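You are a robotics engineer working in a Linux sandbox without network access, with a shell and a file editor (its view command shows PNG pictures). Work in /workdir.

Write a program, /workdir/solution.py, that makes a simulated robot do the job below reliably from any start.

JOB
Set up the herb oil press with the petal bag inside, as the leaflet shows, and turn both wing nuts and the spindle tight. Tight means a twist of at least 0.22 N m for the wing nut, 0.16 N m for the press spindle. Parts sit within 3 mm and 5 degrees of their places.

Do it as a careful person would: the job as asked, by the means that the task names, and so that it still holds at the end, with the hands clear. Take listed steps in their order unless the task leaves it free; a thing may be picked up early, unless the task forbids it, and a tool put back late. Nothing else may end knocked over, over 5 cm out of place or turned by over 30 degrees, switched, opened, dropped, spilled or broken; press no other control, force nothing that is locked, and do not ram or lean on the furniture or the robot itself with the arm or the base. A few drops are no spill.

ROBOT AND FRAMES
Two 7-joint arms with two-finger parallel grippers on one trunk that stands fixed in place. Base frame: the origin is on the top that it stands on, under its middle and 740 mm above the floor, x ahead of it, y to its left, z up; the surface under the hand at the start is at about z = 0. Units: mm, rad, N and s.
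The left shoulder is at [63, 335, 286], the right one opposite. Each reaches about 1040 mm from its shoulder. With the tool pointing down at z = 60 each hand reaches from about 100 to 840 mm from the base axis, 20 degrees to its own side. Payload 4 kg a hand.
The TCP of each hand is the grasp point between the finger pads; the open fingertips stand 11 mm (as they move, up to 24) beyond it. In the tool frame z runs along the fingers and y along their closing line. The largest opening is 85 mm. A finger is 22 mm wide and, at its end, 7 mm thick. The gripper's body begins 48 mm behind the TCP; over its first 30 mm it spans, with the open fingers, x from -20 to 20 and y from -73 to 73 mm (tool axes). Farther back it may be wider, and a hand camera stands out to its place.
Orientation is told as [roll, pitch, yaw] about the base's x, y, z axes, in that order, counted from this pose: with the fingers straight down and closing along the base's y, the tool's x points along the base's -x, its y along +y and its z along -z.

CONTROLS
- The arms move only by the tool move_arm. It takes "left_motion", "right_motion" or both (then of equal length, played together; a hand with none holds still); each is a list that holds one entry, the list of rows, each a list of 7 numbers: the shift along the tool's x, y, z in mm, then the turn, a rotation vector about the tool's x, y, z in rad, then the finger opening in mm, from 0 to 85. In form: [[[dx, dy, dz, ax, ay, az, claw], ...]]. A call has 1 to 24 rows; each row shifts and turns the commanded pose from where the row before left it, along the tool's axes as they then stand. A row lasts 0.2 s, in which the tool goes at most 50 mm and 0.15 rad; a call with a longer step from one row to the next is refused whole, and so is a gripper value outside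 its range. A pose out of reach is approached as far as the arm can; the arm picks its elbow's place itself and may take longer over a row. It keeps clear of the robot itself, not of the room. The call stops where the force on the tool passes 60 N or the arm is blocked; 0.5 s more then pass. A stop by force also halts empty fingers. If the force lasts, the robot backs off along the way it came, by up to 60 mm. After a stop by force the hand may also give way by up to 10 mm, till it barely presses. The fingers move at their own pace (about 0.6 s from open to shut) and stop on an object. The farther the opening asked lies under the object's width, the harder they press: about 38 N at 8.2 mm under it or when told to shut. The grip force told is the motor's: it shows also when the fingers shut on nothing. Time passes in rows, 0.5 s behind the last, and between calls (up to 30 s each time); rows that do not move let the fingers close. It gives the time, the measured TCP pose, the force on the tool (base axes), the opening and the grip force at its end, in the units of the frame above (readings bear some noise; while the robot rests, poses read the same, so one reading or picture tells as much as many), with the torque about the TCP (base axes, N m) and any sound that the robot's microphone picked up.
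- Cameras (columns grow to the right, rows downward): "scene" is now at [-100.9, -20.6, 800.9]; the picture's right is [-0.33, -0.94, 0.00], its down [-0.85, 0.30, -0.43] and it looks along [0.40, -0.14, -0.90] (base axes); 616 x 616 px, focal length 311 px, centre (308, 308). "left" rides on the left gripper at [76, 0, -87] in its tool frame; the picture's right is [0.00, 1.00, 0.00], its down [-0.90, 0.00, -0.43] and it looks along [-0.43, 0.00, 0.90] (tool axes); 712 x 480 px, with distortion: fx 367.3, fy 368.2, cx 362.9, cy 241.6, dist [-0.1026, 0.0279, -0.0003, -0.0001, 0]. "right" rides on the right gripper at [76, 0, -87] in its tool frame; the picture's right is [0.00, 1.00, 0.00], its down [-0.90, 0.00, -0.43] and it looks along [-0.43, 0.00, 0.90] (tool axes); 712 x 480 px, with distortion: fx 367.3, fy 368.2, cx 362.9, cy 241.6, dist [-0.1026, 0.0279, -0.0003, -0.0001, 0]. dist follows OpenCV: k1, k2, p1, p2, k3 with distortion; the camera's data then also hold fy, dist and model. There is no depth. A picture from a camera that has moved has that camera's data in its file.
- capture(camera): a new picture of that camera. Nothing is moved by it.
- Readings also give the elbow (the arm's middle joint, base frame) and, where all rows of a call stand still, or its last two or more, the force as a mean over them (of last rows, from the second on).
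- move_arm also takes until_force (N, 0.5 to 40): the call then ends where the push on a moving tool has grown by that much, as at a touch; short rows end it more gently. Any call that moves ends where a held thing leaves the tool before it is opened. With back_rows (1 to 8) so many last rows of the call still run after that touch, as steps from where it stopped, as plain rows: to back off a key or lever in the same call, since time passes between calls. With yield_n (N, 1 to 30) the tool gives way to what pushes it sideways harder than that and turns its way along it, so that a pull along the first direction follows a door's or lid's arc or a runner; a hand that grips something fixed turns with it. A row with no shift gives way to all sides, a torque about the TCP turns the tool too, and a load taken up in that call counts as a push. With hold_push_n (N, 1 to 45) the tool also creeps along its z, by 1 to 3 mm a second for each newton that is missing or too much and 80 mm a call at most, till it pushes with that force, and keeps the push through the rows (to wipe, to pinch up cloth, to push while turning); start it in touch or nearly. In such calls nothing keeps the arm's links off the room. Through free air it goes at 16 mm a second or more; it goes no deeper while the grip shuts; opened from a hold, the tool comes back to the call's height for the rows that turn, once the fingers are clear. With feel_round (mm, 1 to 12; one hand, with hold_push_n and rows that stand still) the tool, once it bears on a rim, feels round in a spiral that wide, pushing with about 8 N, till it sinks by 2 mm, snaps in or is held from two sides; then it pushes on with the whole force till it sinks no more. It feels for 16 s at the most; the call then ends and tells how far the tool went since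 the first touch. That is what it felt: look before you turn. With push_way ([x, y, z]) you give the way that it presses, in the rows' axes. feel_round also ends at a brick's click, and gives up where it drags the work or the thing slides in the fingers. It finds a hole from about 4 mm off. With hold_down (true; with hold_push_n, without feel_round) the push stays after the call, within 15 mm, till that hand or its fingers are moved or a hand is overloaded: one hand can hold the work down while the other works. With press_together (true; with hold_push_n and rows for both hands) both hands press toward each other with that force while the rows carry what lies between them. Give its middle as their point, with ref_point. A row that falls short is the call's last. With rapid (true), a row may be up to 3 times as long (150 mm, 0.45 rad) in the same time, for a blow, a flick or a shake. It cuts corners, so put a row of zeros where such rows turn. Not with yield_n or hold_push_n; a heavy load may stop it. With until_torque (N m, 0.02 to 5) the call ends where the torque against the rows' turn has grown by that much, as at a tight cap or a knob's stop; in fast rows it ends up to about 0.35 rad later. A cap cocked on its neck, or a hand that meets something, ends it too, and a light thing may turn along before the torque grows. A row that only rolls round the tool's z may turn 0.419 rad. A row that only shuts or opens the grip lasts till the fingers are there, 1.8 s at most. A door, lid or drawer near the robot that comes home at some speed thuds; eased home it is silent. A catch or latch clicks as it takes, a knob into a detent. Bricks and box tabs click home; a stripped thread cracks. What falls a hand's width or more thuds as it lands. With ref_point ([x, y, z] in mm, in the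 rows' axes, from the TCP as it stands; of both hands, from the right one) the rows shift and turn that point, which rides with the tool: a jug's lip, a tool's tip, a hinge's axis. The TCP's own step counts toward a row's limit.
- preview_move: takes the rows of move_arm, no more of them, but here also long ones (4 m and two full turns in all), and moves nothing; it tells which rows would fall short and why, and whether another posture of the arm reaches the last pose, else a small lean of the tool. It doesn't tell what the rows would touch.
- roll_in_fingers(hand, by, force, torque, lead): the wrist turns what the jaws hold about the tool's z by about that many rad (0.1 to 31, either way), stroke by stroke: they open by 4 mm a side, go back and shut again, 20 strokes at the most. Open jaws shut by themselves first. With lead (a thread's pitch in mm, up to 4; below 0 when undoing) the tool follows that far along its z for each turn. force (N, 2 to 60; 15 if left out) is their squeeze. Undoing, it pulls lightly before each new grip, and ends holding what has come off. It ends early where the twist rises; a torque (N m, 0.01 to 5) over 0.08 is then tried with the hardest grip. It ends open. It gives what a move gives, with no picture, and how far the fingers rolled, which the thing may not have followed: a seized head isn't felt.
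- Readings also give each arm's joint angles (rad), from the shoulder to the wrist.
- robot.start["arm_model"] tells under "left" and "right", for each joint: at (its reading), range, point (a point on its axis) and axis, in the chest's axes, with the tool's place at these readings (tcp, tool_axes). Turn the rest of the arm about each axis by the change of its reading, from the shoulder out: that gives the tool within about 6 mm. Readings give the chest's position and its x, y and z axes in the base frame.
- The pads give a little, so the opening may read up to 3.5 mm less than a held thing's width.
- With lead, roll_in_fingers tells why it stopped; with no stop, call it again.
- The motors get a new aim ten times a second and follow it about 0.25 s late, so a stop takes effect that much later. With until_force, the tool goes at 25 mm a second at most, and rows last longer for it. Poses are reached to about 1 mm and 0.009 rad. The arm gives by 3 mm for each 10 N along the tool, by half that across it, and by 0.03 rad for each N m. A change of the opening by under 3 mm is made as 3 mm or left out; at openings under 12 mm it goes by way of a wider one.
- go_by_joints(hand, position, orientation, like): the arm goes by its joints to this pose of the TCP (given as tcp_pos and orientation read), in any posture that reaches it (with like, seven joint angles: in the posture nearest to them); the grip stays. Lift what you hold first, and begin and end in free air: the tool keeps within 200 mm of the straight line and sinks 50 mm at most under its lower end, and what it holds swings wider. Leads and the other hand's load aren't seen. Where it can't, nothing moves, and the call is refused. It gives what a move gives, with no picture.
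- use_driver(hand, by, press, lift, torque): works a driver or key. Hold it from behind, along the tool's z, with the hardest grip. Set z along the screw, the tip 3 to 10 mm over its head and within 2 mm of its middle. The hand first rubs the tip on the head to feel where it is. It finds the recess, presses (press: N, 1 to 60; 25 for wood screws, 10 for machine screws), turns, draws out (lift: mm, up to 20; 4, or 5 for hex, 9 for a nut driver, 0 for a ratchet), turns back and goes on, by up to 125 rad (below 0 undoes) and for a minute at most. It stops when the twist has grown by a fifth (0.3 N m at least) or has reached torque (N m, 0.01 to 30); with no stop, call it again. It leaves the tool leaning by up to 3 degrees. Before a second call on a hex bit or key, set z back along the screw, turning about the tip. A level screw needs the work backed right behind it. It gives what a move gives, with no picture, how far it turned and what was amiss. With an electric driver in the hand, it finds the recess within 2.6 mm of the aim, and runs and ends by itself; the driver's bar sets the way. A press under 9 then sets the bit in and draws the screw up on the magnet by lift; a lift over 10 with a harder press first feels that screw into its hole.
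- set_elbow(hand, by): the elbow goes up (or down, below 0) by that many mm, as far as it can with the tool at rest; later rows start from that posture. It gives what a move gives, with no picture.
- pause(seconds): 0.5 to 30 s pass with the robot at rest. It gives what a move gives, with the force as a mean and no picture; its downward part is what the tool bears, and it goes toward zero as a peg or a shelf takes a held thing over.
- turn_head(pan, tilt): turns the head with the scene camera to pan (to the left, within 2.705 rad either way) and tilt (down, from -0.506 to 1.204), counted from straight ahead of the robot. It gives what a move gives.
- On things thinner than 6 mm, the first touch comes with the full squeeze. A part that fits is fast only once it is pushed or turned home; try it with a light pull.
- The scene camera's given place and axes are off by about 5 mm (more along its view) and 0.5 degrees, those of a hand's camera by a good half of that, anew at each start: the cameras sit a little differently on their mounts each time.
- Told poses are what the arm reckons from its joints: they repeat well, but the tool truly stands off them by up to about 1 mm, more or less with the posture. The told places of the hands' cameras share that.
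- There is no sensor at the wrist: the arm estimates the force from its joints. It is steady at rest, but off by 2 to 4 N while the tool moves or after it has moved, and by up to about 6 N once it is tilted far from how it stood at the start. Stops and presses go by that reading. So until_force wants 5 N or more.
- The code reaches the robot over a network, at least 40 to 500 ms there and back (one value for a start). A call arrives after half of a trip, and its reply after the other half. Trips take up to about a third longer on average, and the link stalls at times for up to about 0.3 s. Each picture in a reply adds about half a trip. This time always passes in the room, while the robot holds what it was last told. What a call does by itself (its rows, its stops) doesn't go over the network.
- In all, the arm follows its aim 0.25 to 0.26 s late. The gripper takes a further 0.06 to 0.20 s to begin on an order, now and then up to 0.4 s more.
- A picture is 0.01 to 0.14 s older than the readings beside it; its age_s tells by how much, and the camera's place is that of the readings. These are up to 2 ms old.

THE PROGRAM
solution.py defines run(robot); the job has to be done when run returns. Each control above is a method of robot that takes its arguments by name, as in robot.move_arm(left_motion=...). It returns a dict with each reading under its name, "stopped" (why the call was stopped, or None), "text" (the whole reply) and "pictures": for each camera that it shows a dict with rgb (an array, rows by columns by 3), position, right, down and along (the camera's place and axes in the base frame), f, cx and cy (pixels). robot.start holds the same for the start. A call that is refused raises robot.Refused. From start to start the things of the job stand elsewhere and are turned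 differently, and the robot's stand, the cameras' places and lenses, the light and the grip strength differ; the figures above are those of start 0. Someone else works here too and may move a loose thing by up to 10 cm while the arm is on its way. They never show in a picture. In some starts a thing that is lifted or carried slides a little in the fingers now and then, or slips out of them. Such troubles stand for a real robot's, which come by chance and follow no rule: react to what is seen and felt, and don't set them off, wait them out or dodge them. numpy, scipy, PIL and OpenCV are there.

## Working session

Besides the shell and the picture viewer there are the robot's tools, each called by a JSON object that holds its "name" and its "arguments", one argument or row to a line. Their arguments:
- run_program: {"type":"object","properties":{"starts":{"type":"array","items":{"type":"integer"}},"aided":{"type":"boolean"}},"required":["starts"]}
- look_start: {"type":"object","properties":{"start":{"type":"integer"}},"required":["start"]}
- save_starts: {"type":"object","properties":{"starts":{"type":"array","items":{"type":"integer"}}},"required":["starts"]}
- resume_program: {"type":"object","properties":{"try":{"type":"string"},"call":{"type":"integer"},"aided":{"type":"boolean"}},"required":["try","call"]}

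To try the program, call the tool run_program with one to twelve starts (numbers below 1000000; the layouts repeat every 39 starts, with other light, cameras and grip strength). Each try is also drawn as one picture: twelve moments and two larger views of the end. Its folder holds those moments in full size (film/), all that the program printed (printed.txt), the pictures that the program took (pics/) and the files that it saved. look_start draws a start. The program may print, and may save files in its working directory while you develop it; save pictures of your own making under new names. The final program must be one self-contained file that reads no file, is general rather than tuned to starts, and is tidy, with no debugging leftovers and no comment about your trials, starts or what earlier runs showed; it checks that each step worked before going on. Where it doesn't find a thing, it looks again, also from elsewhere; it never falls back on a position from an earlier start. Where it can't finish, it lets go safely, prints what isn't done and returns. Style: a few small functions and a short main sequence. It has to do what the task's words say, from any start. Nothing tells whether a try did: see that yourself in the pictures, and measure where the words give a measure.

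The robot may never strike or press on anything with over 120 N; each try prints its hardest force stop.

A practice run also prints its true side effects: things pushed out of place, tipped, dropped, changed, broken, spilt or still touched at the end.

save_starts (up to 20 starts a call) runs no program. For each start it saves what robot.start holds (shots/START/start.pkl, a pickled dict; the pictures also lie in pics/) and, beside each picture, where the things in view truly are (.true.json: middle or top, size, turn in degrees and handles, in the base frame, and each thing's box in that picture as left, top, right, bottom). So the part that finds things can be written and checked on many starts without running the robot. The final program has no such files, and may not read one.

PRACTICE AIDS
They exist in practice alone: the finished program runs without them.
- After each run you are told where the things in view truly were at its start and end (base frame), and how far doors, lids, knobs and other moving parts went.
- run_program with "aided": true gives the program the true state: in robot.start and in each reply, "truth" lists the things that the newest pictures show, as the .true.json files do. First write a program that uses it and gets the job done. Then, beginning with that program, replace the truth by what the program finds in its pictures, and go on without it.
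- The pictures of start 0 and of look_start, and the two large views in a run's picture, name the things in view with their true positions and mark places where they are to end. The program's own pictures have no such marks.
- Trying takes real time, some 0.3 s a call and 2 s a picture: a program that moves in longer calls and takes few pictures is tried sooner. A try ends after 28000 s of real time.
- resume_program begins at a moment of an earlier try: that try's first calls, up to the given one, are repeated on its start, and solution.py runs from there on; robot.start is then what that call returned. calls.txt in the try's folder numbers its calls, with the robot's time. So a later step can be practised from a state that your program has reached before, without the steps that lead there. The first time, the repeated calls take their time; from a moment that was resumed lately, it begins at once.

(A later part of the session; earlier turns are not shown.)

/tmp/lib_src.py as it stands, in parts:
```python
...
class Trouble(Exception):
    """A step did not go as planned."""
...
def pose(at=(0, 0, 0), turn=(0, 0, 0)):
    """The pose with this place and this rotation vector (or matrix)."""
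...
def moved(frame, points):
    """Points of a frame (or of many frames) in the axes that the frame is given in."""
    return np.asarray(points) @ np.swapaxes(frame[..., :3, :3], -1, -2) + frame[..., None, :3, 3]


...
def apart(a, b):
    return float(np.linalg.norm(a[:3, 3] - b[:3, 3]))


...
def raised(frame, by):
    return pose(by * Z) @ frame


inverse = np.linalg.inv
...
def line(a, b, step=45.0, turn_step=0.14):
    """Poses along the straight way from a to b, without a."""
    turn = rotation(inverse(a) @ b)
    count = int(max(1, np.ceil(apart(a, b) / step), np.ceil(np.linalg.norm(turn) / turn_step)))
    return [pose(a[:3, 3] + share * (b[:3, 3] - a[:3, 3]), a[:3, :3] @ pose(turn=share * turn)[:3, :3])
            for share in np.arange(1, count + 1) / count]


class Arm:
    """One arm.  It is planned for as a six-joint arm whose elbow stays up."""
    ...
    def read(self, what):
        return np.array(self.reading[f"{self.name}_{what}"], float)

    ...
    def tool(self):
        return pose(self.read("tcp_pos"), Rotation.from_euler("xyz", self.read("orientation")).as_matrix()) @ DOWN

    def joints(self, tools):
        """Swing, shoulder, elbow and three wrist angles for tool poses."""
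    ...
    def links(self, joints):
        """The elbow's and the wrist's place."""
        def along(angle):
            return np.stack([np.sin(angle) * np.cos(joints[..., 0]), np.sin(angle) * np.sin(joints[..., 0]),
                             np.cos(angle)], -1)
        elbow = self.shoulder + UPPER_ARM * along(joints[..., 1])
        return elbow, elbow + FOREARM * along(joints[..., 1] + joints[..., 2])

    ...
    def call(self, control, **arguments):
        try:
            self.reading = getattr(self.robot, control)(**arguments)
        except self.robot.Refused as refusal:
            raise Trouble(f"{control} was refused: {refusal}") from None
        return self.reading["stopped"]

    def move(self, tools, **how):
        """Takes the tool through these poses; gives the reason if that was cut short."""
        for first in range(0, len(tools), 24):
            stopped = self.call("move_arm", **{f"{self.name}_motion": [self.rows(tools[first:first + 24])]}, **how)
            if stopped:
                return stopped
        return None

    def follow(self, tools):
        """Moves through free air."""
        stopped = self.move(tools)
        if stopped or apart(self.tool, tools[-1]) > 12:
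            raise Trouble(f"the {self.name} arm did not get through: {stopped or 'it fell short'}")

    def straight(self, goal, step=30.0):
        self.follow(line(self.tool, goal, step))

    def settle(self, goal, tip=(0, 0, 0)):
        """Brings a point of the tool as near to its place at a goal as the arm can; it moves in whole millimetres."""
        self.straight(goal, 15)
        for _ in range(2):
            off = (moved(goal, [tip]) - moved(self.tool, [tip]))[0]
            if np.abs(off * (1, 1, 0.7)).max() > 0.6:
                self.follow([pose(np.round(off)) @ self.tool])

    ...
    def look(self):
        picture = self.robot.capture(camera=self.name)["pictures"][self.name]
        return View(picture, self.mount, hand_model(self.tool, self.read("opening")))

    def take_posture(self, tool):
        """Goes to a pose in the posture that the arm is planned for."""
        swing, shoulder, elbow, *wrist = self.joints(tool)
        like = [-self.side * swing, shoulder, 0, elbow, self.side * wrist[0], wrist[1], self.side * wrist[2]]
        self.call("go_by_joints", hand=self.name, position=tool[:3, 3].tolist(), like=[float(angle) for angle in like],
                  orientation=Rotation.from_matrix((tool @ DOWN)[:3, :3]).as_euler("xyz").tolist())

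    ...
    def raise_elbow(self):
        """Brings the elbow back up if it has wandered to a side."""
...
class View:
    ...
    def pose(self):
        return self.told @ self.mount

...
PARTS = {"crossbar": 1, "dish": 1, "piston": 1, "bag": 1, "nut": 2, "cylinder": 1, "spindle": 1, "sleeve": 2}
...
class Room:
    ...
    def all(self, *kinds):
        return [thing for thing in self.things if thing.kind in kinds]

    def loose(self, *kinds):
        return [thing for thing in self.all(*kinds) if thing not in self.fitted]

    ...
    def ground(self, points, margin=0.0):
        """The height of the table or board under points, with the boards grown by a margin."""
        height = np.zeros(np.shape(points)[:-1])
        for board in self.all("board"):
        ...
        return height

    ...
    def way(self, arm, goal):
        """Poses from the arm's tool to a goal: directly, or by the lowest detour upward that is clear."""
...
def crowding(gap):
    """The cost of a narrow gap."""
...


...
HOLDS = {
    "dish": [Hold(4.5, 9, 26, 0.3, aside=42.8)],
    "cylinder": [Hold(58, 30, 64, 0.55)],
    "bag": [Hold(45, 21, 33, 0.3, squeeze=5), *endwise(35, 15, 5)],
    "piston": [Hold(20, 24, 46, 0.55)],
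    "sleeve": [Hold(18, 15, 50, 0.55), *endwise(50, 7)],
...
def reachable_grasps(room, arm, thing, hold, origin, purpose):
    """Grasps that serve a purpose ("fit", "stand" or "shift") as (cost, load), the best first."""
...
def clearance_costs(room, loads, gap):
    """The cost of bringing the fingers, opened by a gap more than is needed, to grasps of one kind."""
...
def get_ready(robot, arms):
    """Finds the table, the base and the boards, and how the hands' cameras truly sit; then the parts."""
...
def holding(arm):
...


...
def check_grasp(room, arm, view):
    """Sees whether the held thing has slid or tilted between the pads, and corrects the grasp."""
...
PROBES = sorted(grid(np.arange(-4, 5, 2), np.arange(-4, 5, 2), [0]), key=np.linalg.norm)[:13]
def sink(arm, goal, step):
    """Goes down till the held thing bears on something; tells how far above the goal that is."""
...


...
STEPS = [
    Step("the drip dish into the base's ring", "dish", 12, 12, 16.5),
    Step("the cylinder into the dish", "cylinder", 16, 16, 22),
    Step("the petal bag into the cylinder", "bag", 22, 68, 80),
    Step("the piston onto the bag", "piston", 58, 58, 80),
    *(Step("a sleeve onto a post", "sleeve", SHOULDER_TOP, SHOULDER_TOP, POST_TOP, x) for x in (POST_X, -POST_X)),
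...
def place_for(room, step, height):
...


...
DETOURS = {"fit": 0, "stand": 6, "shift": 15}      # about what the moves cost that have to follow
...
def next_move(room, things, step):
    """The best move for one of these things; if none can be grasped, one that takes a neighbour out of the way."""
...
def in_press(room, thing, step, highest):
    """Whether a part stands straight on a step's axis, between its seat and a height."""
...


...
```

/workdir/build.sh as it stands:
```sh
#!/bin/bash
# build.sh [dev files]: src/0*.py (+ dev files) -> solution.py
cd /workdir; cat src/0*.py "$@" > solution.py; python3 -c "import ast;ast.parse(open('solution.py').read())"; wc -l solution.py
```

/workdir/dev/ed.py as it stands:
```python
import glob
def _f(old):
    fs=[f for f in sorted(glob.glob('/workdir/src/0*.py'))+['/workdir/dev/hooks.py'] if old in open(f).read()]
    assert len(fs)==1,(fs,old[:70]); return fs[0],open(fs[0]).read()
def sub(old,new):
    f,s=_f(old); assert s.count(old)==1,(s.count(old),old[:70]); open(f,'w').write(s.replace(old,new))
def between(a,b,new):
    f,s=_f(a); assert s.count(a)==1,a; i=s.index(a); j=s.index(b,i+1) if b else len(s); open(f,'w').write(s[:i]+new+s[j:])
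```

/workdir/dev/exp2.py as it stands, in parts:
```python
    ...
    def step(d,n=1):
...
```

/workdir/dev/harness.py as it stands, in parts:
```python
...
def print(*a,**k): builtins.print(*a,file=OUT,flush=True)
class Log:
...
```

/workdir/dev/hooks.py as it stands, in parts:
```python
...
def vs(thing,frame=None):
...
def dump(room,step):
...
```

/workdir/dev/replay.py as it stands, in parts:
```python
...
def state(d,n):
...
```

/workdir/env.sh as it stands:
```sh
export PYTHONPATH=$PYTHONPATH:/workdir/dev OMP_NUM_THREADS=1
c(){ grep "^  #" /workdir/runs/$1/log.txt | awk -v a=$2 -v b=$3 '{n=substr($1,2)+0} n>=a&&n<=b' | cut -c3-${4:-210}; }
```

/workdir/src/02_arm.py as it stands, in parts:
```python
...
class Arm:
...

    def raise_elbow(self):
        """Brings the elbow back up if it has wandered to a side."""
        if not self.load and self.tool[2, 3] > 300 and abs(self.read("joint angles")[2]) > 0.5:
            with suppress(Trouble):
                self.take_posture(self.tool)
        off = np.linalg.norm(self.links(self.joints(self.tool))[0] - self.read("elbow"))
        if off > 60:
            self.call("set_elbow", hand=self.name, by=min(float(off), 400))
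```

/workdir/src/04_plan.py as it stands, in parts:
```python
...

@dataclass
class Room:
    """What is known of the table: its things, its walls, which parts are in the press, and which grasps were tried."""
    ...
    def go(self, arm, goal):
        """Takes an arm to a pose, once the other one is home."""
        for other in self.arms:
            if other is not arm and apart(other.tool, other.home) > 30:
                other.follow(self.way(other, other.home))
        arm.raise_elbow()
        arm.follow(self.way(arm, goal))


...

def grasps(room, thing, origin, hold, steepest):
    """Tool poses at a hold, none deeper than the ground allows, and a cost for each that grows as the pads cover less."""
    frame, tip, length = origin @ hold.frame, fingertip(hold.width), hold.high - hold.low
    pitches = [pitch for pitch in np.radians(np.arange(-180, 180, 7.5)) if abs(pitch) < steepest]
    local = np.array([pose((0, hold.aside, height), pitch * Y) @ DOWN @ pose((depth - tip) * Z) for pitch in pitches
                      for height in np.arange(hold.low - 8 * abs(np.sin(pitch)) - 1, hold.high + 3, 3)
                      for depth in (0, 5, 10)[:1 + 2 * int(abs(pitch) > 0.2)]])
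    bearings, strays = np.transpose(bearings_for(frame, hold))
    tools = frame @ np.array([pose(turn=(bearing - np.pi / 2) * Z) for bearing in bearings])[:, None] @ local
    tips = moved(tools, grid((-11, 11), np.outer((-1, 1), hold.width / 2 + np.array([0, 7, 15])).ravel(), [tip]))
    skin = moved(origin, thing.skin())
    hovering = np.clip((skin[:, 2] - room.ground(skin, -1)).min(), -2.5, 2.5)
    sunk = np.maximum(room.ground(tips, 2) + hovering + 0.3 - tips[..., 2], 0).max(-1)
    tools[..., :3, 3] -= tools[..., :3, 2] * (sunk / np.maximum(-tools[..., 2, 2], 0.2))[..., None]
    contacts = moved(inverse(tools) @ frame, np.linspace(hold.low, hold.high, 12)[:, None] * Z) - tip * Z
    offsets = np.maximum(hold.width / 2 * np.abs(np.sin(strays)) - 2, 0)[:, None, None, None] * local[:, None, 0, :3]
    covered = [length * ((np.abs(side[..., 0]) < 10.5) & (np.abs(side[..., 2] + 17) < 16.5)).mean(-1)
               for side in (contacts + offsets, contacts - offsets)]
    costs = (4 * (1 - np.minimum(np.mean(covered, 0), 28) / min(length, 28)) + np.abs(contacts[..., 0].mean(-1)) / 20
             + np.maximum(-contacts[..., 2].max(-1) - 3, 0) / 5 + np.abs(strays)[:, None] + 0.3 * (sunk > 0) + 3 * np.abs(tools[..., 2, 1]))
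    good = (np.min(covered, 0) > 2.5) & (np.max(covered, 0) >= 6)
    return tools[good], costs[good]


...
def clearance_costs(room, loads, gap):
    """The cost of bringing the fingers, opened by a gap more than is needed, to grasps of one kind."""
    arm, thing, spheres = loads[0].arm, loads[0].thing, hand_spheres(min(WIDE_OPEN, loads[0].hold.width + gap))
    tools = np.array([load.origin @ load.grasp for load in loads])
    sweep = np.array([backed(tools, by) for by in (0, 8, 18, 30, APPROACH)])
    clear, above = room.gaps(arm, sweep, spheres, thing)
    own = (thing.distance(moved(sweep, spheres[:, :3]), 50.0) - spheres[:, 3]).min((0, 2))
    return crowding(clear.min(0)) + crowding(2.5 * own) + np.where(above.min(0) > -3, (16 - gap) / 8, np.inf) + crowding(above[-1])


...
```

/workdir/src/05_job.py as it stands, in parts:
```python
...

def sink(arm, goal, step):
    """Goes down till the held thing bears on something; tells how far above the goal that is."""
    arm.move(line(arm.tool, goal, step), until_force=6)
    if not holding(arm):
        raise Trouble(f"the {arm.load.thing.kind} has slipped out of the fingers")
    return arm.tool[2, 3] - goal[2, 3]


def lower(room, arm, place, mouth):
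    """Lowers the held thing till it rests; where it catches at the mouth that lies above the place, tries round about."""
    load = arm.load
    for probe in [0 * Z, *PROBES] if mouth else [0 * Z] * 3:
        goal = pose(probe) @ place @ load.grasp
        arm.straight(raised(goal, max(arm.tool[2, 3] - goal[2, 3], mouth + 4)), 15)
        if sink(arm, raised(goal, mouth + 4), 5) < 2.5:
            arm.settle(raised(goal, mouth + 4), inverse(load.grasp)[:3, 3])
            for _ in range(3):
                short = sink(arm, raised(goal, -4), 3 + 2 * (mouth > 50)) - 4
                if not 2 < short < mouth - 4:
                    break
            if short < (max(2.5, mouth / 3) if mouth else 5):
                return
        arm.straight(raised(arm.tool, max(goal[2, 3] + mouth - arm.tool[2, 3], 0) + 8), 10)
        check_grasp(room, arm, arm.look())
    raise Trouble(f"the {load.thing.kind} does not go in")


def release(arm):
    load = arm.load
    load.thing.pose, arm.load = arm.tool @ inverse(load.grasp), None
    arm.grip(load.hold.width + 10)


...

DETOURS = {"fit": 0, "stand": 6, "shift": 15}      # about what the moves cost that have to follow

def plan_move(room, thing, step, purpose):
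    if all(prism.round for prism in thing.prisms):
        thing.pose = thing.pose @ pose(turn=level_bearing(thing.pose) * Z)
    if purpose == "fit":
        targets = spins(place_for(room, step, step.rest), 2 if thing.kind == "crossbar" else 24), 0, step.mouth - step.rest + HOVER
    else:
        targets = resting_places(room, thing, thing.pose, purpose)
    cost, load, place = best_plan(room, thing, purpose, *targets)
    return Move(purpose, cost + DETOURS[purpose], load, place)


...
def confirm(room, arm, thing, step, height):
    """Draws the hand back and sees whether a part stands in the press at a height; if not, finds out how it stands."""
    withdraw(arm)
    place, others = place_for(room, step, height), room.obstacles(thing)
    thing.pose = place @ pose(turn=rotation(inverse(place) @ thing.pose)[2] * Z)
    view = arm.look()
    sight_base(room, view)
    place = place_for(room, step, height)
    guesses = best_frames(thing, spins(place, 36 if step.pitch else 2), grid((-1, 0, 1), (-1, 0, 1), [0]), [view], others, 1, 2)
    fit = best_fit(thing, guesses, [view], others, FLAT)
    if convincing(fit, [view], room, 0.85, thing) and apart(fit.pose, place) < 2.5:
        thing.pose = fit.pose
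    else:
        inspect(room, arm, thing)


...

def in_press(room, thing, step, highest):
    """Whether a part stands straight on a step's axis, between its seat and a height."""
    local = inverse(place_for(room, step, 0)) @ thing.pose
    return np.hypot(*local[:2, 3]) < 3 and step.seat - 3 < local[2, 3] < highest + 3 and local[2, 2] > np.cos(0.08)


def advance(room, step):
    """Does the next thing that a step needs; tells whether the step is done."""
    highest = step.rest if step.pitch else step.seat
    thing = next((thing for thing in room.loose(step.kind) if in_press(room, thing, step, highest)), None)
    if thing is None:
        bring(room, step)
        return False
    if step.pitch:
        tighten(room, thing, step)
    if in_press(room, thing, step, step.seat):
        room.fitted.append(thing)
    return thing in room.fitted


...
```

```bash
cd /workdir && . ./env.sh; python3 - <<'EOF'
from ed import *
# ground
sub('''def grasps(room, thing, origin, hold, steepest):''','''def hovering(room, thing, frame):
    """By how much a resting thing seems to be above the ground; its height in the pictures is off by about that."""
    skin = moved(frame, thing.skin())
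    return np.clip((skin[:, 2] - room.ground(skin, -1)).min(), -2.5, 2.5)


def grasps(room, thing, origin, hold, steepest):''')
sub('''np.array([0, 7, 15])).ravel(), [tip]))
    skin = moved(origin, thing.skin())
    hovering = np.clip((skin[:, 2] - room.ground(skin, -1)).min(), -2.5, 2.5)
    sunk = np.maximum(room.ground(tips, 2) + hovering + 0.3 - tips[..., 2], 0).max(-1)
''','''np.array([0, 5, 10.5])).ravel(), [tip]))
    sunk = np.maximum(room.ground(tips, 3) + hovering(room, thing, origin) + 0.3 - tips[..., 2], 0).max(-1)
''')
sub('''    return crowding(clear.min(0)) + crowding(2.5 * own) + np.where(above.min(0) > -3, (16 - gap) / 8, np.inf) + crowding(above[-1])''',
'''    grounded = above.min(0) < hovering(room, thing, loads[0].origin) - 0.3
    return crowding(clear.min(0)) + crowding(2.5 * own) + crowding(above[-1]) + np.where(grounded, np.inf, (16 - gap) / 8)''')
# posture
between('''    def raise_elbow(self):''',None,'''    def raise_elbow(self):
        """Brings the elbow back up if it has wandered to a side."""
        off = np.linalg.norm(self.links(self.joints(self.tool))[0] - self.read("elbow"))
        if off > 60:
            self.call("set_elbow", hand=self.name, by=min(float(off), 400))
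''')
sub('''        """Takes an arm to a pose, once the other one is home."""
        for other in self.arms:
            if other''','''        """Takes an arm to a pose, once the other one is home.  A free arm that is twisted is first set straight."""
        for other in self.arms:
            if not other.load and abs(other.read("joint angles")[2]) > 0.9:
                other.follow(self.way(other, raised(other.tool, max(1, 330 - other.tool[2, 3]))))
                other.take_posture(other.home)
            if other''')
# lowering
between('def sink(arm','def release','''def sink(arm, goal, step):
    """Goes straight down to a goal till the held thing bears on something; tells how far above the goal that is."""
    above = raised(goal, arm.tool[2, 3] - goal[2, 3] + 1)
    arm.move([above] * (apart(above, arm.tool) > 1.3) + line(above, goal, step), until_force=6)
    if not holding(arm):
        raise Trouble(f"the {arm.load.thing.kind} has slipped out of the fingers")
    return arm.tool[2, 3] - goal[2, 3]


def lower(room, arm, place, mouth):
    """Lowers the held thing till it rests; where it catches at the mouth that lies above the place, tries round about."""
    load = arm.load
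    for probe in [0 * Z, *PROBES] if mouth else [0 * Z] * 3:
        goal = pose(probe) @ place @ load.grasp
        arm.straight(raised(goal, max(arm.tool[2, 3] - goal[2, 3], mouth + 4)), 15)
        if sink(arm, raised(goal, mouth + 4), 5) < 2.5:
            arm.settle(raised(goal, mouth + 4), inverse(load.grasp)[:3, 3])
            for nudge in PROBES[:5]:
                short = sink(arm, pose(nudge / 2 - 4 * Z) @ goal, 3 + 2 * (mouth > 50)) - 4
                if not 2 < short < mouth - 4:
                    break
            if short < (max(2.5, mouth / 3) if mouth else 5):
                return
        arm.straight(raised(arm.tool, max(goal[2, 3] + mouth - arm.tool[2, 3], 0) + 8), 10)
        check_grasp(room, arm, arm.look())
    raise Trouble(f"the {load.thing.kind} does not go in")


''')
# in_press
between('def in_press','def advance','')
sub('''@dataclass
class Move:''','''def in_press(room, thing, step, highest):
    """Whether a part stands straight on a step's axis, between its seat and a height; the bag has more play."""
    local, play = inverse(place_for(room, step, 0)) @ thing.pose, 3 if step.kind == "bag" else 1
    x, y, z = moved(local, [thing.centre])[0] - thing.centre
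    return np.hypot(x, y) < 2 + play and step.seat - 3 < z < highest + 3 and local[2, 2] > np.cos(0.08 * play)


@dataclass
class Move:''')
sub("and apart(fit.pose, place) < 2.5:","and in_press(room, fit, step, height):")
sub('"shift": 15}','"shift": 18}')
sub('''    return Move(purpose, cost + DETOURS[purpose], load, place)''','''    shifts = sum(count for (*_, tried), count in room.tried.items() if tried == purpose == "shift")
    return Move(purpose, cost + DETOURS[purpose] + 2 * shifts, load, place)''')
EOF
cat > dev/survey.py <<'EOF'

_go=get_ready
def run(robot):
    R[0]=Log(robot)
    try:
        room=get_ready(R[0],[Arm(R[0],n) for n in('left','right')]); dump(room,STEPS[0])
        say('SURVEY',' '.join(f'{t.kind[:3]}{vs(t).split("err")[-1]}' for t in room.loose(*PARTS)))
    except Exception: say(traceback.format_exc()); builtins.print('CRASH',traceback.format_exc()[-300:])
EOF
./build.sh dev/hooks.py dev/survey.py; python3 - <<'EOF'
from replay import *
d='runs/022_start22'; room,step=state(d,187); m=next_move(room,room.loose('crossbar'),step); print(m.purpose,m.cost,m.load.opening,m.load.grasp)
EOF
ls -d runs/*/ | sed 's/.*start//' | sort -un | tr '\n' ' '
```

```text
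1700 solution.py
0/ 1/ 2/ 3/ 4/ 5/ 6/ 9/ 12/ 14/ 16/ 18/ 19/ 21/ 22/ 23/ 27/ 35/ Traceback (most recent call last):
  File "<stdin>", line 2, in <module>
  File "/tmp/lib_src.py", line 1441, in next_move
    raise Trouble(f"the {step.kind} cannot be grasped")
lib.Trouble: the crossbar cannot be grasped
```

```bash
cd /workdir && . ./env.sh; python3 - <<'EOF'
from replay import *
d='runs/022_start22'; room,step=state(d,187); th=room.loose('crossbar')[0]; print(hovering(room,th,th.pose), room.right)
for h in HOLDS['crossbar']:
  for st in (.31,np.pi):
    t,c=grasps(room,th,th.pose,h,st); r=reachable_grasps(room,room.arms[1],th,h,th.pose,'fit' if st<1 else 'shift'); print(h.width,h.frame[0,3],len(t),len(r), (t[:,2,2]<-.3).sum(), r and np.isfinite(clearance_costs(room,[l for _,l in r],8)).sum())
h=HOLDS['crossbar'][0]
for y in(-25.5,-20,-15,15,20,25.5):
  p=moved(th.pose,[(x,y,0) for x in(-41,0,41,70)]); print(y,p[1],room.ground(p,3))
print([b.pose[:2] for b in room.all('board')])
EOF
```

```text
-0.7803877361726101 -716.0
30 0.0 24 0 24 []
30 0.0 438 0 24 []
30 -30.0 22 0 22 []
30 -30.0 428 0 22 []
30 30.0 26 0 26 []
30 30.0 462 0 34 []
14 0.0 0 0 0 []
14 0.0 0 0 0 []
14 0.0 0 0 0 []
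14 0.0 16 0 0 []
-25.5 [ 349.24 -567.86   -5.06] [0. 0. 0. 0.]
-20 [ 349.37 -562.89   -2.7 ] [0. 0. 0. 0.]
-15 [ 349.49 -558.37   -0.56] [0. 0. 0. 0.]
15 [ 350.23 -531.27   12.28] [9. 9. 9. 0.]
20 [ 350.35 -526.76   14.42] [9. 9. 9. 0.]
25.5 [ 350.49 -521.79   16.78] [9. 9. 9. 0.]
[array([[  0.99,  -0.17,   0.  , 250.95],
       [  0.17,   0.99,   0.  , 130.56]]), array([[   1.  ,    0.04,    0.  ,  273.73],
       [  -0.04,    1.  ,    0.  , -415.51]])]
```

{"name": "run_program", "arguments": {
  "starts": [7,8,10,11,13,15,17,20,24,25,26],
  "aided": true
}}

```text
start 7: the program ran to its end; ended at 93 s after 41 calls; force stops 0; side effects: none; picture: runs/023_start7/film.png
truly, at the start (base frame, mm): press base middle [238.0, -48.0, 70.0], turned -90.0 degrees; drip dish middle [212.0, 199.0, 22.0], turned -87.0 degrees; perforated cylinder middle [218.0, 299.0, 41.0], turned -87.0 degrees; petal bag middle [392.0, 306.0, 27.0], turned -173.0 degrees; wooden piston middle [375.0, 116.0, 30.0], turned -31.0 degrees; crossbar middle [273.0, -408.0, 24.0], turned 0.0 degrees; spacer sleeve middle [370.0, -219.0, 34.0], turned -112.0 degrees; spacer sleeve middle [386.0, -364.0, 34.0], turned -167.0 degrees; wing nut middle [397.0, -330.0, 18.0], turned 1.0 degrees; wing nut middle [397.0, -265.0, 18.0], turned -36.0 degrees; press spindle middle [322.0, -230.0, 25.0], turned -17.0 degrees; press leaflet middle [528.0, -48.0, 133.0], turned -90.0 degrees; screw board middle [273.0, -328.0, 19.0], turned -90.0 degrees; dish board middle [270.0, 242.0, 5.0], turned -87.0 degrees
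truly, at the end (base frame, mm): press base middle [238.0, -48.0, 70.0], turned -90.0 degrees; drip dish middle [212.0, 199.0, 22.0], turned -87.0 degrees; perforated cylinder middle [218.0, 299.0, 41.0], turned -87.0 degrees; petal bag middle [392.0, 306.0, 27.0], turned -173.0 degrees; wooden piston middle [375.0, 116.0, 30.0], turned -31.0 degrees; crossbar middle [273.0, -408.0, 24.0], turned 0.0 degrees; spacer sleeve middle [370.0, -219.0, 34.0], turned -112.0 degrees; spacer sleeve middle [386.0, -364.0, 34.0], turned -167.0 degrees; wing nut middle [397.0, -330.0, 18.0], turned 1.0 degrees; wing nut middle [397.0, -265.0, 18.0], turned -36.0 degrees; press spindle middle [322.0, -230.0, 25.0], turned -17.0 degrees; press leaflet middle [528.0, -48.0, 133.0], turned -90.0 degrees; screw board middle [273.0, -328.0, 19.0], turned -90.0 degrees; dish board middle [270.0, 242.0, 5.0], turned -87.0 degrees; desk fan plug middle [636.0, 660.0, 290.0], turned -90.0 degrees

start 8: the program ran to its end; ended at 89 s after 40 calls; force stops 0; side effects: none; picture: runs/023_start8/film.png
truly, at the start (base frame, mm): press base middle [238.0, -148.0, 70.0], turned -90.0 degrees; drip dish middle [184.0, 115.0, 22.0], turned -94.0 degrees; perforated cylinder middle [201.0, 214.0, 41.0], turned -94.0 degrees; petal bag middle [336.0, 86.0, 27.0], turned 123.0 degrees; wooden piston middle [319.0, 258.0, 32.0], turned -24.0 degrees; crossbar middle [273.0, -508.0, 24.0], turned 0.0 degrees; spacer sleeve middle [324.0, -448.0, 34.0], turned -94.0 degrees; spacer sleeve middle [305.0, -577.0, 9.0], turned -2.0 degrees; wing nut middle [188.0, -428.0, 21.0], turned 0.0 degrees; wing nut middle [253.0, -460.0, 18.0], turned -111.0 degrees; press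 spindle middle [423.0, -296.0, 24.0], turned -2.0 degrees; press leaflet middle [528.0, -148.0, 133.0], turned -90.0 degrees; screw board middle [273.0, -428.0, 19.0], turned -90.0 degrees; dish board middle [246.0, 150.0, 5.0], turned -94.0 degrees
truly, at the end (base frame, mm): press base middle [238.0, -148.0, 70.0], turned -90.0 degrees; drip dish middle [184.0, 115.0, 22.0], turned -94.0 degrees; perforated cylinder middle [201.0, 214.0, 41.0], turned -94.0 degrees; petal bag middle [336.0, 86.0, 27.0], turned 123.0 degrees; wooden piston middle [319.0, 258.0, 32.0], turned -24.0 degrees; crossbar middle [273.0, -508.0, 24.0], turned 0.0 degrees; spacer sleeve middle [324.0, -448.0, 34.0], turned -94.0 degrees; spacer sleeve middle [305.0, -577.0, 9.0], turned -2.0 degrees; wing nut middle [188.0, -428.0, 21.0], turned 0.0 degrees; wing nut middle [253.0, -460.0, 18.0], turned -111.0 degrees; press spindle middle [423.0, -296.0, 24.0], turned -2.0 degrees; press leaflet middle [528.0, -148.0, 133.0], turned -90.0 degrees; desk fan plug middle [636.0, 560.0, 290.0], turned -90.0 degrees; screw board middle [273.0, -428.0, 19.0], turned -90.0 degrees; dish board middle [246.0, 150.0, 5.0], turned -94.0 degrees; desk fan cord middle [371.0, 603.0, 171.0]

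start 10: the program ran to its end; ended at 90 s after 41 calls; force stops 0; side effects: none; picture: runs/023_start10/film.png
truly, at the start (base frame, mm): press base middle [238.0, -98.0, 70.0], turned -90.0 degrees; drip dish middle [202.0, 137.0, 22.0], turned -88.0 degrees; perforated cylinder middle [209.0, 237.0, 41.0], turned -88.0 degrees; petal bag middle [332.0, 84.0, 27.0], turned -63.0 degrees; wooden piston middle [410.0, 208.0, 29.0], turned -50.0 degrees; crossbar middle [373.0, -461.0, 19.0], turned -34.0 degrees; spacer sleeve middle [316.0, -268.0, 34.0], turned 38.0 degrees; spacer sleeve middle [270.0, -283.0, 34.0], turned -89.0 degrees; wing nut middle [186.0, -360.0, 21.0], turned 1.0 degrees; wing nut middle [363.0, -266.0, 18.0], turned -122.0 degrees; press spindle middle [378.0, -328.0, 25.0], turned 59.0 degrees; press leaflet middle [528.0, -98.0, 133.0], turned -90.0 degrees; screw board middle [271.0, -358.0, 19.0], turned -89.0 degrees; dish board middle [261.0, 178.0, 5.0], turned -88.0 degrees
truly, at the end (base frame, mm): press base middle [238.0, -98.0, 70.0], turned -90.0 degrees; drip dish middle [202.0, 137.0, 22.0], turned -88.0 degrees; perforated cylinder middle [209.0, 237.0, 41.0], turned -88.0 degrees; petal bag middle [332.0, 84.0, 27.0], turned -63.0 degrees; wooden piston middle [410.0, 208.0, 29.0], turned -50.0 degrees; crossbar middle [373.0, -461.0, 19.0], turned -34.0 degrees; spacer sleeve middle [316.0, -268.0, 34.0], turned 38.0 degrees; spacer sleeve middle [270.0, -283.0, 34.0], turned -89.0 degrees; wing nut middle [186.0, -360.0, 21.0], turned 1.0 degrees; wing nut middle [363.0, -266.0, 18.0], turned -122.0 degrees; press spindle middle [378.0, -328.0, 25.0], turned 59.0 degrees; press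 leaflet middle [528.0, -98.0, 133.0], turned -90.0 degrees; screw board middle [271.0, -358.0, 19.0], turned -89.0 degrees; dish board middle [261.0, 178.0, 5.0], turned -88.0 degrees; desk fan plug middle [636.0, 610.0, 290.0], turned -90.0 degrees; desk fan cord middle [371.0, 653.0, 171.0]

start 11: the program ran to its end; ended at 82 s after 40 calls; force stops 0; side effects: none; picture: runs/023_start11/film.png
truly, at the start (base frame, mm): press base middle [238.0, 52.0, 70.0], turned -90.0 degrees; drip dish middle [202.0, 346.0, 22.0], turned -95.0 degrees; perforated cylinder middle [221.0, 445.0, 41.0], turned -95.0 degrees; petal bag middle [325.0, 416.0, 27.0], turned -69.0 degrees; wooden piston middle [337.0, 244.0, 30.0], turned 3.0 degrees; crossbar middle [273.0, -308.0, 24.0], turned 0.0 degrees; spacer sleeve middle [348.0, -381.0, 9.0], turned 0.0 degrees; spacer sleeve middle [395.0, -292.0, 34.0], turned -151.0 degrees; wing nut middle [305.0, -247.0, 18.0], turned -8.0 degrees; wing nut middle [403.0, -158.0, 18.0], turned -105.0 degrees; press spindle middle [394.0, -222.0, 22.0], turned -36.0 degrees; press leaflet middle [528.0, 52.0, 133.0], turned -90.0 degrees; screw board middle [273.0, -228.0, 19.0], turned -90.0 degrees; dish board middle [265.0, 380.0, 5.0], turned -95.0 degrees
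truly, at the end (base frame, mm): press base middle [238.0, 52.0, 70.0], turned -90.0 degrees; drip dish middle [202.0, 346.0, 22.0], turned -95.0 degrees; perforated cylinder middle [221.0, 445.0, 41.0], turned -95.0 degrees; petal bag middle [325.0, 416.0, 27.0], turned -69.0 degrees; wooden piston middle [337.0, 244.0, 30.0], turned 3.0 degrees; crossbar middle [273.0, -308.0, 24.0], turned 0.0 degrees; spacer sleeve middle [348.0, -381.0, 9.0], turned 0.0 degrees; spacer sleeve middle [395.0, -292.0, 34.0], turned -151.0 degrees; wing nut middle [305.0, -247.0, 18.0], turned -8.0 degrees; wing nut middle [403.0, -158.0, 18.0], turned -105.0 degrees; press spindle middle [394.0, -222.0, 22.0], turned -36.0 degrees; press leaflet middle [528.0, 52.0, 133.0], turned -90.0 degrees; screw board middle [273.0, -228.0, 19.0], turned -90.0 degrees; dish board middle [265.0, 380.0, 5.0], turned -95.0 degrees

start 13: the program ran to its end; ended at 87 s after 40 calls; force stops 0; side effects: none; picture: runs/023_start13/film.png
truly, at the start (base frame, mm): press base middle [238.0, -148.0, 70.0], turned -90.0 degrees; drip dish middle [180.0, 112.0, 22.0], turned -98.0 degrees; perforated cylinder middle [203.0, 210.0, 41.0], turned -98.0 degrees; petal bag middle [289.0, 35.0, 27.0], turned -173.0 degrees; wooden piston middle [393.0, 133.0, 29.0], turned 126.0 degrees; crossbar middle [273.0, -508.0, 24.0], turned 0.0 degrees; spacer sleeve middle [198.0, -353.0, 34.0], turned -90.0 degrees; spacer sleeve middle [322.0, -400.0, 34.0], turned 62.0 degrees; wing nut middle [305.0, -313.0, 18.0], turned 16.0 degrees; wing nut middle [314.0, -438.0, 18.0], turned -7.0 degrees; press spindle middle [396.0, -431.0, 25.0], turned -112.0 degrees; press leaflet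 middle [523.0, -140.0, 133.0], turned -90.0 degrees; screw board middle [273.0, -428.0, 19.0], turned -90.0 degrees; dish board middle [245.0, 144.0, 5.0], turned -98.0 degrees
truly, at the end (base frame, mm): press base middle [238.0, -148.0, 70.0], turned -90.0 degrees; drip dish middle [180.0, 112.0, 22.0], turned -98.0 degrees; perforated cylinder middle [203.0, 210.0, 41.0], turned -98.0 degrees; petal bag middle [289.0, 35.0, 27.0], turned -173.0 degrees; wooden piston middle [393.0, 133.0, 29.0], turned 126.0 degrees; crossbar middle [273.0, -508.0, 24.0], turned 0.0 degrees; spacer sleeve middle [198.0, -353.0, 34.0], turned -90.0 degrees; spacer sleeve middle [322.0, -400.0, 34.0], turned 62.0 degrees; wing nut middle [305.0, -313.0, 18.0], turned 16.0 degrees; wing nut middle [314.0, -438.0, 18.0], turned -7.0 degrees; press spindle middle [396.0, -431.0, 25.0], turned -112.0 degrees; press leaflet middle [523.0, -140.0, 133.0], turned -90.0 degrees; desk fan plug middle [636.0, 560.0, 290.0], turned -90.0 degrees; screw board middle [273.0, -428.0, 19.0], turned -90.0 degrees; dish board middle [245.0, 144.0, 5.0], turned -98.0 degrees; desk fan cord middle [371.0, 603.0, 171.0]

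start 15: the program ran to its end; ended at 89 s after 40 calls; force stops 0; side effects: none; picture: runs/023_start15/film.png
truly, at the start (base frame, mm): press base middle [238.0, -148.0, 70.0], turned -90.0 degrees; drip dish middle [185.0, 98.0, 22.0], turned -99.0 degrees; perforated cylinder middle [211.0, 195.0, 41.0], turned -99.0 degrees; petal bag middle [309.0, 27.0, 27.0], turned 87.0 degrees; wooden piston middle [319.0, 223.0, 32.0], turned 64.0 degrees; crossbar middle [273.0, -508.0, 24.0], turned 0.0 degrees; spacer sleeve middle [375.0, -339.0, 34.0], turned -3.0 degrees; spacer sleeve middle [320.0, -332.0, 34.0], turned -37.0 degrees; wing nut middle [273.0, -428.0, 21.0], turned 0.0 degrees; press spindle middle [334.0, -430.0, 25.0], turned 148.0 degrees; press leaflet middle [529.0, -100.0, 133.0], turned -89.0 degrees; screw board middle [273.0, -428.0, 19.0], turned -90.0 degrees; dish board middle [251.0, 128.0, 5.0], turned -99.0 degrees
truly, at the end (base frame, mm): press base middle [238.0, -148.0, 70.0], turned -90.0 degrees; drip dish middle [185.0, 98.0, 22.0], turned -99.0 degrees; perforated cylinder middle [211.0, 195.0, 41.0], turned -99.0 degrees; petal bag middle [309.0, 27.0, 27.0], turned 87.0 degrees; wooden piston middle [319.0, 223.0, 32.0], turned 64.0 degrees; crossbar middle [273.0, -508.0, 24.0], turned 0.0 degrees; spacer sleeve middle [375.0, -339.0, 34.0], turned -3.0 degrees; spacer sleeve middle [320.0, -332.0, 34.0], turned -37.0 degrees; wing nut middle [188.0, -428.0, 21.0], turned 0.0 degrees; wing nut middle [273.0, -428.0, 21.0], turned 0.0 degrees; press spindle middle [334.0, -430.0, 25.0], turned 148.0 degrees; press leaflet middle [529.0, -100.0, 133.0], turned -89.0 degrees; desk fan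 plug middle [636.0, 560.0, 290.0], turned -90.0 degrees; dish board middle [251.0, 128.0, 5.0], turned -99.0 degrees; screw board middle [273.0, -428.0, 19.0], turned -90.0 degrees; desk fan cord middle [371.0, 603.0, 171.0]

start 17: the program ran to its end; ended at 89 s after 41 calls; force stops 0; side effects: none; picture: runs/023_start17/film.png
truly, at the start (base frame, mm): press base middle [238.0, -98.0, 70.0], turned -90.0 degrees; drip dish middle [194.0, 138.0, 22.0], turned -93.0 degrees; perforated cylinder middle [209.0, 237.0, 41.0], turned -93.0 degrees; petal bag middle [367.0, 204.0, 27.0], turned 90.0 degrees; wooden piston middle [333.0, 288.0, 32.0], turned -51.0 degrees; crossbar middle [273.0, -458.0, 24.0], turned 0.0 degrees; spacer sleeve middle [282.0, -381.0, 34.0], turned 160.0 degrees; spacer sleeve middle [315.0, -223.0, 9.0], turned -180.0 degrees; wing nut middle [188.0, -378.0, 21.0], turned 0.0 degrees; wing nut middle [302.0, -295.0, 18.0], turned 149.0 degrees; press spindle middle [410.0, -388.0, 21.0], turned 5.0 degrees; press leaflet middle [529.0, -39.0, 133.0], turned -88.0 degrees; screw board middle [273.0, -378.0, 19.0], turned -90.0 degrees; dish board middle [256.0, 174.0, 5.0], turned -93.0 degrees
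truly, at the end (base frame, mm): press base middle [238.0, -98.0, 70.0], turned -90.0 degrees; drip dish middle [194.0, 138.0, 22.0], turned -93.0 degrees; perforated cylinder middle [209.0, 237.0, 41.0], turned -93.0 degrees; petal bag middle [367.0, 204.0, 27.0], turned 90.0 degrees; wooden piston middle [333.0, 288.0, 32.0], turned -51.0 degrees; crossbar middle [273.0, -458.0, 24.0], turned 0.0 degrees; spacer sleeve middle [282.0, -381.0, 34.0], turned 160.0 degrees; spacer sleeve middle [315.0, -223.0, 9.0], turned -180.0 degrees; wing nut middle [188.0, -378.0, 21.0], turned 0.0 degrees; wing nut middle [302.0, -295.0, 18.0], turned 149.0 degrees; press spindle middle [410.0, -388.0, 21.0], turned 5.0 degrees; press leaflet middle [529.0, -39.0, 133.0], turned -88.0 degrees; dish board middle [256.0, 174.0, 5.0], turned -93.0 degrees; screw board middle [273.0, -378.0, 19.0], turned -90.0 degrees; desk fan plug middle [636.0, 610.0, 290.0], turned -90.0 degrees; desk fan cord middle [371.0, 653.0, 171.0]

start 20: the program ran to its end; ended at 96 s after 40 calls; force stops 0; side effects: none; picture: runs/023_start20/film.png
truly, at the start (base frame, mm): press base middle [238.0, -148.0, 70.0], turned -90.0 degrees; drip dish middle [198.0, 67.0, 22.0], turned -82.0 degrees; perforated cylinder middle [401.0, 130.0, 38.0], turned 116.0 degrees; petal bag middle [300.0, 114.0, 27.0], turned -160.0 degrees; wooden piston middle [327.0, 225.0, 32.0], turned 2.0 degrees; crossbar middle [273.0, -508.0, 24.0], turned 0.0 degrees; spacer sleeve middle [198.0, -353.0, 34.0], turned -90.0 degrees; spacer sleeve middle [395.0, -377.0, 34.0], turned 122.0 degrees; wing nut middle [392.0, -448.0, 18.0], turned 58.0 degrees; wing nut middle [323.0,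 -391.0, 18.0], turned 56.0 degrees; press spindle middle [316.0, -312.0, 21.0], turned 120.0 degrees; press leaflet middle [526.0, -151.0, 133.0], turned -89.0 degrees; screw board middle [273.0, -428.0, 19.0], turned -90.0 degrees; dish board middle [251.0, 115.0, 5.0], turned -82.0 degrees
truly, at the end (base frame, mm): press base middle [238.0, -148.0, 70.0], turned -90.0 degrees; drip dish middle [198.0, 67.0, 22.0], turned -82.0 degrees; perforated cylinder middle [401.0, 130.0, 38.0], turned 116.0 degrees; petal bag middle [300.0, 114.0, 27.0], turned -160.0 degrees; wooden piston middle [327.0, 225.0, 32.0], turned 2.0 degrees; crossbar middle [273.0, -508.0, 24.0], turned 0.0 degrees; spacer sleeve middle [198.0, -353.0, 34.0], turned -90.0 degrees; spacer sleeve middle [395.0, -377.0, 34.0], turned 122.0 degrees; wing nut middle [392.0, -448.0, 18.0], turned 58.0 degrees; wing nut middle [323.0, -391.0, 18.0], turned 56.0 degrees; press spindle middle [316.0, -312.0, 21.0], turned 120.0 degrees; press leaflet middle [526.0, -151.0, 133.0], turned -89.0 degrees; desk fan plug middle [636.0, 560.0, 290.0], turned -90.0 degrees; dish board middle [251.0, 115.0, 5.0], turned -82.0 degrees; screw board middle [273.0, -428.0, 19.0], turned -90.0 degrees; desk fan cord middle [371.0, 603.0, 171.0]

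start 24: the program ran to its end; ended at 94 s after 41 calls; force stops 0; side effects: none; picture: runs/023_start24/film.png
truly, at the start (base frame, mm): press base middle [238.0, -48.0, 70.0], turned -90.0 degrees; drip dish middle [197.0, 204.0, 22.0], turned -90.0 degrees; perforated cylinder middle [207.0, 304.0, 41.0], turned -90.0 degrees; petal bag middle [350.0, 197.0, 27.0], turned -62.0 degrees; wooden piston middle [368.0, 331.0, 32.0], turned 125.0 degrees; crossbar middle [332.0, -458.0, 13.0], turned 176.0 degrees; spacer sleeve middle [375.0, -395.0, 34.0], turned 54.0 degrees; spacer sleeve middle [267.0, -378.0, 34.0], turned -17.0 degrees; wing nut middle [188.0, -328.0, 21.0], turned 0.0 degrees; wing nut middle [355.0, -242.0, 18.0], turned -14.0 degrees; press spindle middle [354.0, -325.0, 25.0], turned -171.0 degrees; press leaflet middle [524.0, -44.0, 133.0], turned -90.0 degrees; screw board middle [273.0, -328.0, 19.0], turned -90.0 degrees; dish board middle [257.0, 244.0, 5.0], turned -90.0 degrees
truly, at the end (base frame, mm): press base middle [238.0, -48.0, 70.0], turned -90.0 degrees; drip dish middle [197.0, 204.0, 22.0], turned -90.0 degrees; perforated cylinder middle [207.0, 304.0, 41.0], turned -90.0 degrees; petal bag middle [350.0, 197.0, 27.0], turned -62.0 degrees; wooden piston middle [368.0, 331.0, 32.0], turned 125.0 degrees; crossbar middle [332.0, -458.0, 13.0], turned 176.0 degrees; spacer sleeve middle [375.0, -395.0, 34.0], turned 54.0 degrees; spacer sleeve middle [267.0, -378.0, 34.0], turned -17.0 degrees; wing nut middle [188.0, -328.0, 21.0], turned 0.0 degrees; wing nut middle [355.0, -242.0, 18.0], turned -14.0 degrees; press spindle middle [354.0, -325.0, 25.0], turned -171.0 degrees; press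 leaflet middle [524.0, -44.0, 133.0], turned -90.0 degrees; screw board middle [273.0, -328.0, 19.0], turned -90.0 degrees; dish board middle [257.0, 244.0, 5.0], turned -90.0 degrees; desk fan plug middle [636.0, 660.0, 290.0], turned -90.0 degrees

start 25: the program ran to its end; ended at 90 s after 40 calls; force stops 0; side effects: none; picture: runs/023_start25/film.png
truly, at the start (base frame, mm): press base middle [238.0, -148.0, 70.0], turned -90.0 degrees; drip dish middle [178.0, 93.0, 22.0], turned -98.0 degrees; perforated cylinder middle [202.0, 190.0, 41.0], turned -98.0 degrees; petal bag middle [322.0, 24.0, 27.0], turned 76.0 degrees; wooden piston middle [311.0, 140.0, 32.0], turned -149.0 degrees; crossbar middle [330.0, -508.0, 23.0], turned 161.0 degrees; spacer sleeve middle [401.0, -282.0, 9.0], turned -176.0 degrees; spacer sleeve middle [397.0, -436.0, 34.0], turned -138.0 degrees; wing nut middle [188.0, -428.0, 21.0], turned 0.0 degrees; wing nut middle [322.0, -323.0, 18.0], turned -96.0 degrees; press spindle middle [358.0, -388.0, 51.0], turned 180.0 degrees; press leaflet middle [528.0, -148.0, 133.0], turned -90.0 degrees; screw board middle [273.0, -428.0, 19.0], turned -90.0 degrees; dish board middle [243.0, 124.0, 5.0], turned -98.0 degrees
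truly, at the end (base frame, mm): press base middle [238.0, -148.0, 70.0], turned -90.0 degrees; drip dish middle [178.0, 93.0, 22.0], turned -98.0 degrees; perforated cylinder middle [202.0, 190.0, 41.0], turned -98.0 degrees; petal bag middle [322.0, 24.0, 27.0], turned 76.0 degrees; wooden piston middle [311.0, 140.0, 32.0], turned -149.0 degrees; crossbar middle [330.0, -508.0, 23.0], turned 161.0 degrees; spacer sleeve middle [401.0, -282.0, 9.0], turned -176.0 degrees; spacer sleeve middle [397.0, -436.0, 34.0], turned -138.0 degrees; wing nut middle [188.0, -428.0, 21.0], turned 0.0 degrees; wing nut middle [322.0, -323.0, 18.0], turned -96.0 degrees; press spindle middle [358.0, -388.0, 51.0], turned 180.0 degrees; press leaflet middle [528.0, -148.0, 133.0], turned -90.0 degrees; desk fan plug middle [636.0, 560.0, 290.0], turned -90.0 degrees; dish board middle [243.0, 124.0, 5.0], turned -98.0 degrees; screw board middle [273.0, -428.0, 19.0], turned -90.0 degrees; desk fan cord middle [371.0, 603.0, 171.0]

start 26: the program ran to its end; ended at 82 s after 41 calls; force stops 0; side effects: none; picture: runs/023_start26/film.png
truly, at the start (base frame, mm): press base middle [238.0, -48.0, 70.0], turned -90.0 degrees; drip dish middle [199.0, 197.0, 22.0], turned -89.0 degrees; perforated cylinder middle [207.0, 297.0, 41.0], turned -89.0 degrees; petal bag middle [424.0, 354.0, 23.0], turned -81.0 degrees; wooden piston middle [340.0, 209.0, 32.0], turned -40.0 degrees; crossbar middle [339.0, -448.0, 20.0], turned -28.0 degrees; spacer sleeve middle [246.0, -371.0, 34.0], turned 8.0 degrees; spacer sleeve middle [351.0, -366.0, 34.0], turned -107.0 degrees; wing nut middle [276.0, -332.0, 18.0], turned 173.0 degrees; wing nut middle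 [408.0, -369.0, 18.0], turned 172.0 degrees; press spindle middle [441.0, -339.0, 20.0], turned -43.0 degrees; press leaflet middle [534.0, -36.0, 133.0], turned -90.0 degrees; screw board middle [273.0, -328.0, 19.0], turned -90.0 degrees; dish board middle [258.0, 238.0, 5.0], turned -89.0 degrees
truly, at the end (base frame, mm): press base middle [238.0, -48.0, 70.0], turned -90.0 degrees; drip dish middle [199.0, 197.0, 22.0], turned -89.0 degrees; perforated cylinder middle [207.0, 297.0, 41.0], turned -89.0 degrees; petal bag middle [424.0, 354.0, 23.0], turned -81.0 degrees; wooden piston middle [340.0, 209.0, 32.0], turned -40.0 degrees; crossbar middle [339.0, -448.0, 20.0], turned -28.0 degrees; spacer sleeve middle [246.0, -371.0, 34.0], turned 8.0 degrees; spacer sleeve middle [351.0, -366.0, 34.0], turned -107.0 degrees; wing nut middle [276.0, -332.0, 18.0], turned 173.0 degrees; wing nut middle [408.0, -369.0, 18.0], turned 172.0 degrees; press spindle middle [441.0, -339.0, 20.0], turned -43.0 degrees; press leaflet middle [534.0, -36.0, 133.0], turned -90.0 degrees; screw board middle [273.0, -328.0, 19.0], turned -90.0 degrees; dish board middle [258.0, 238.0, 5.0], turned -89.0 degrees; desk fan plug middle [636.0, 660.0, 290.0], turned -90.0 degrees
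```

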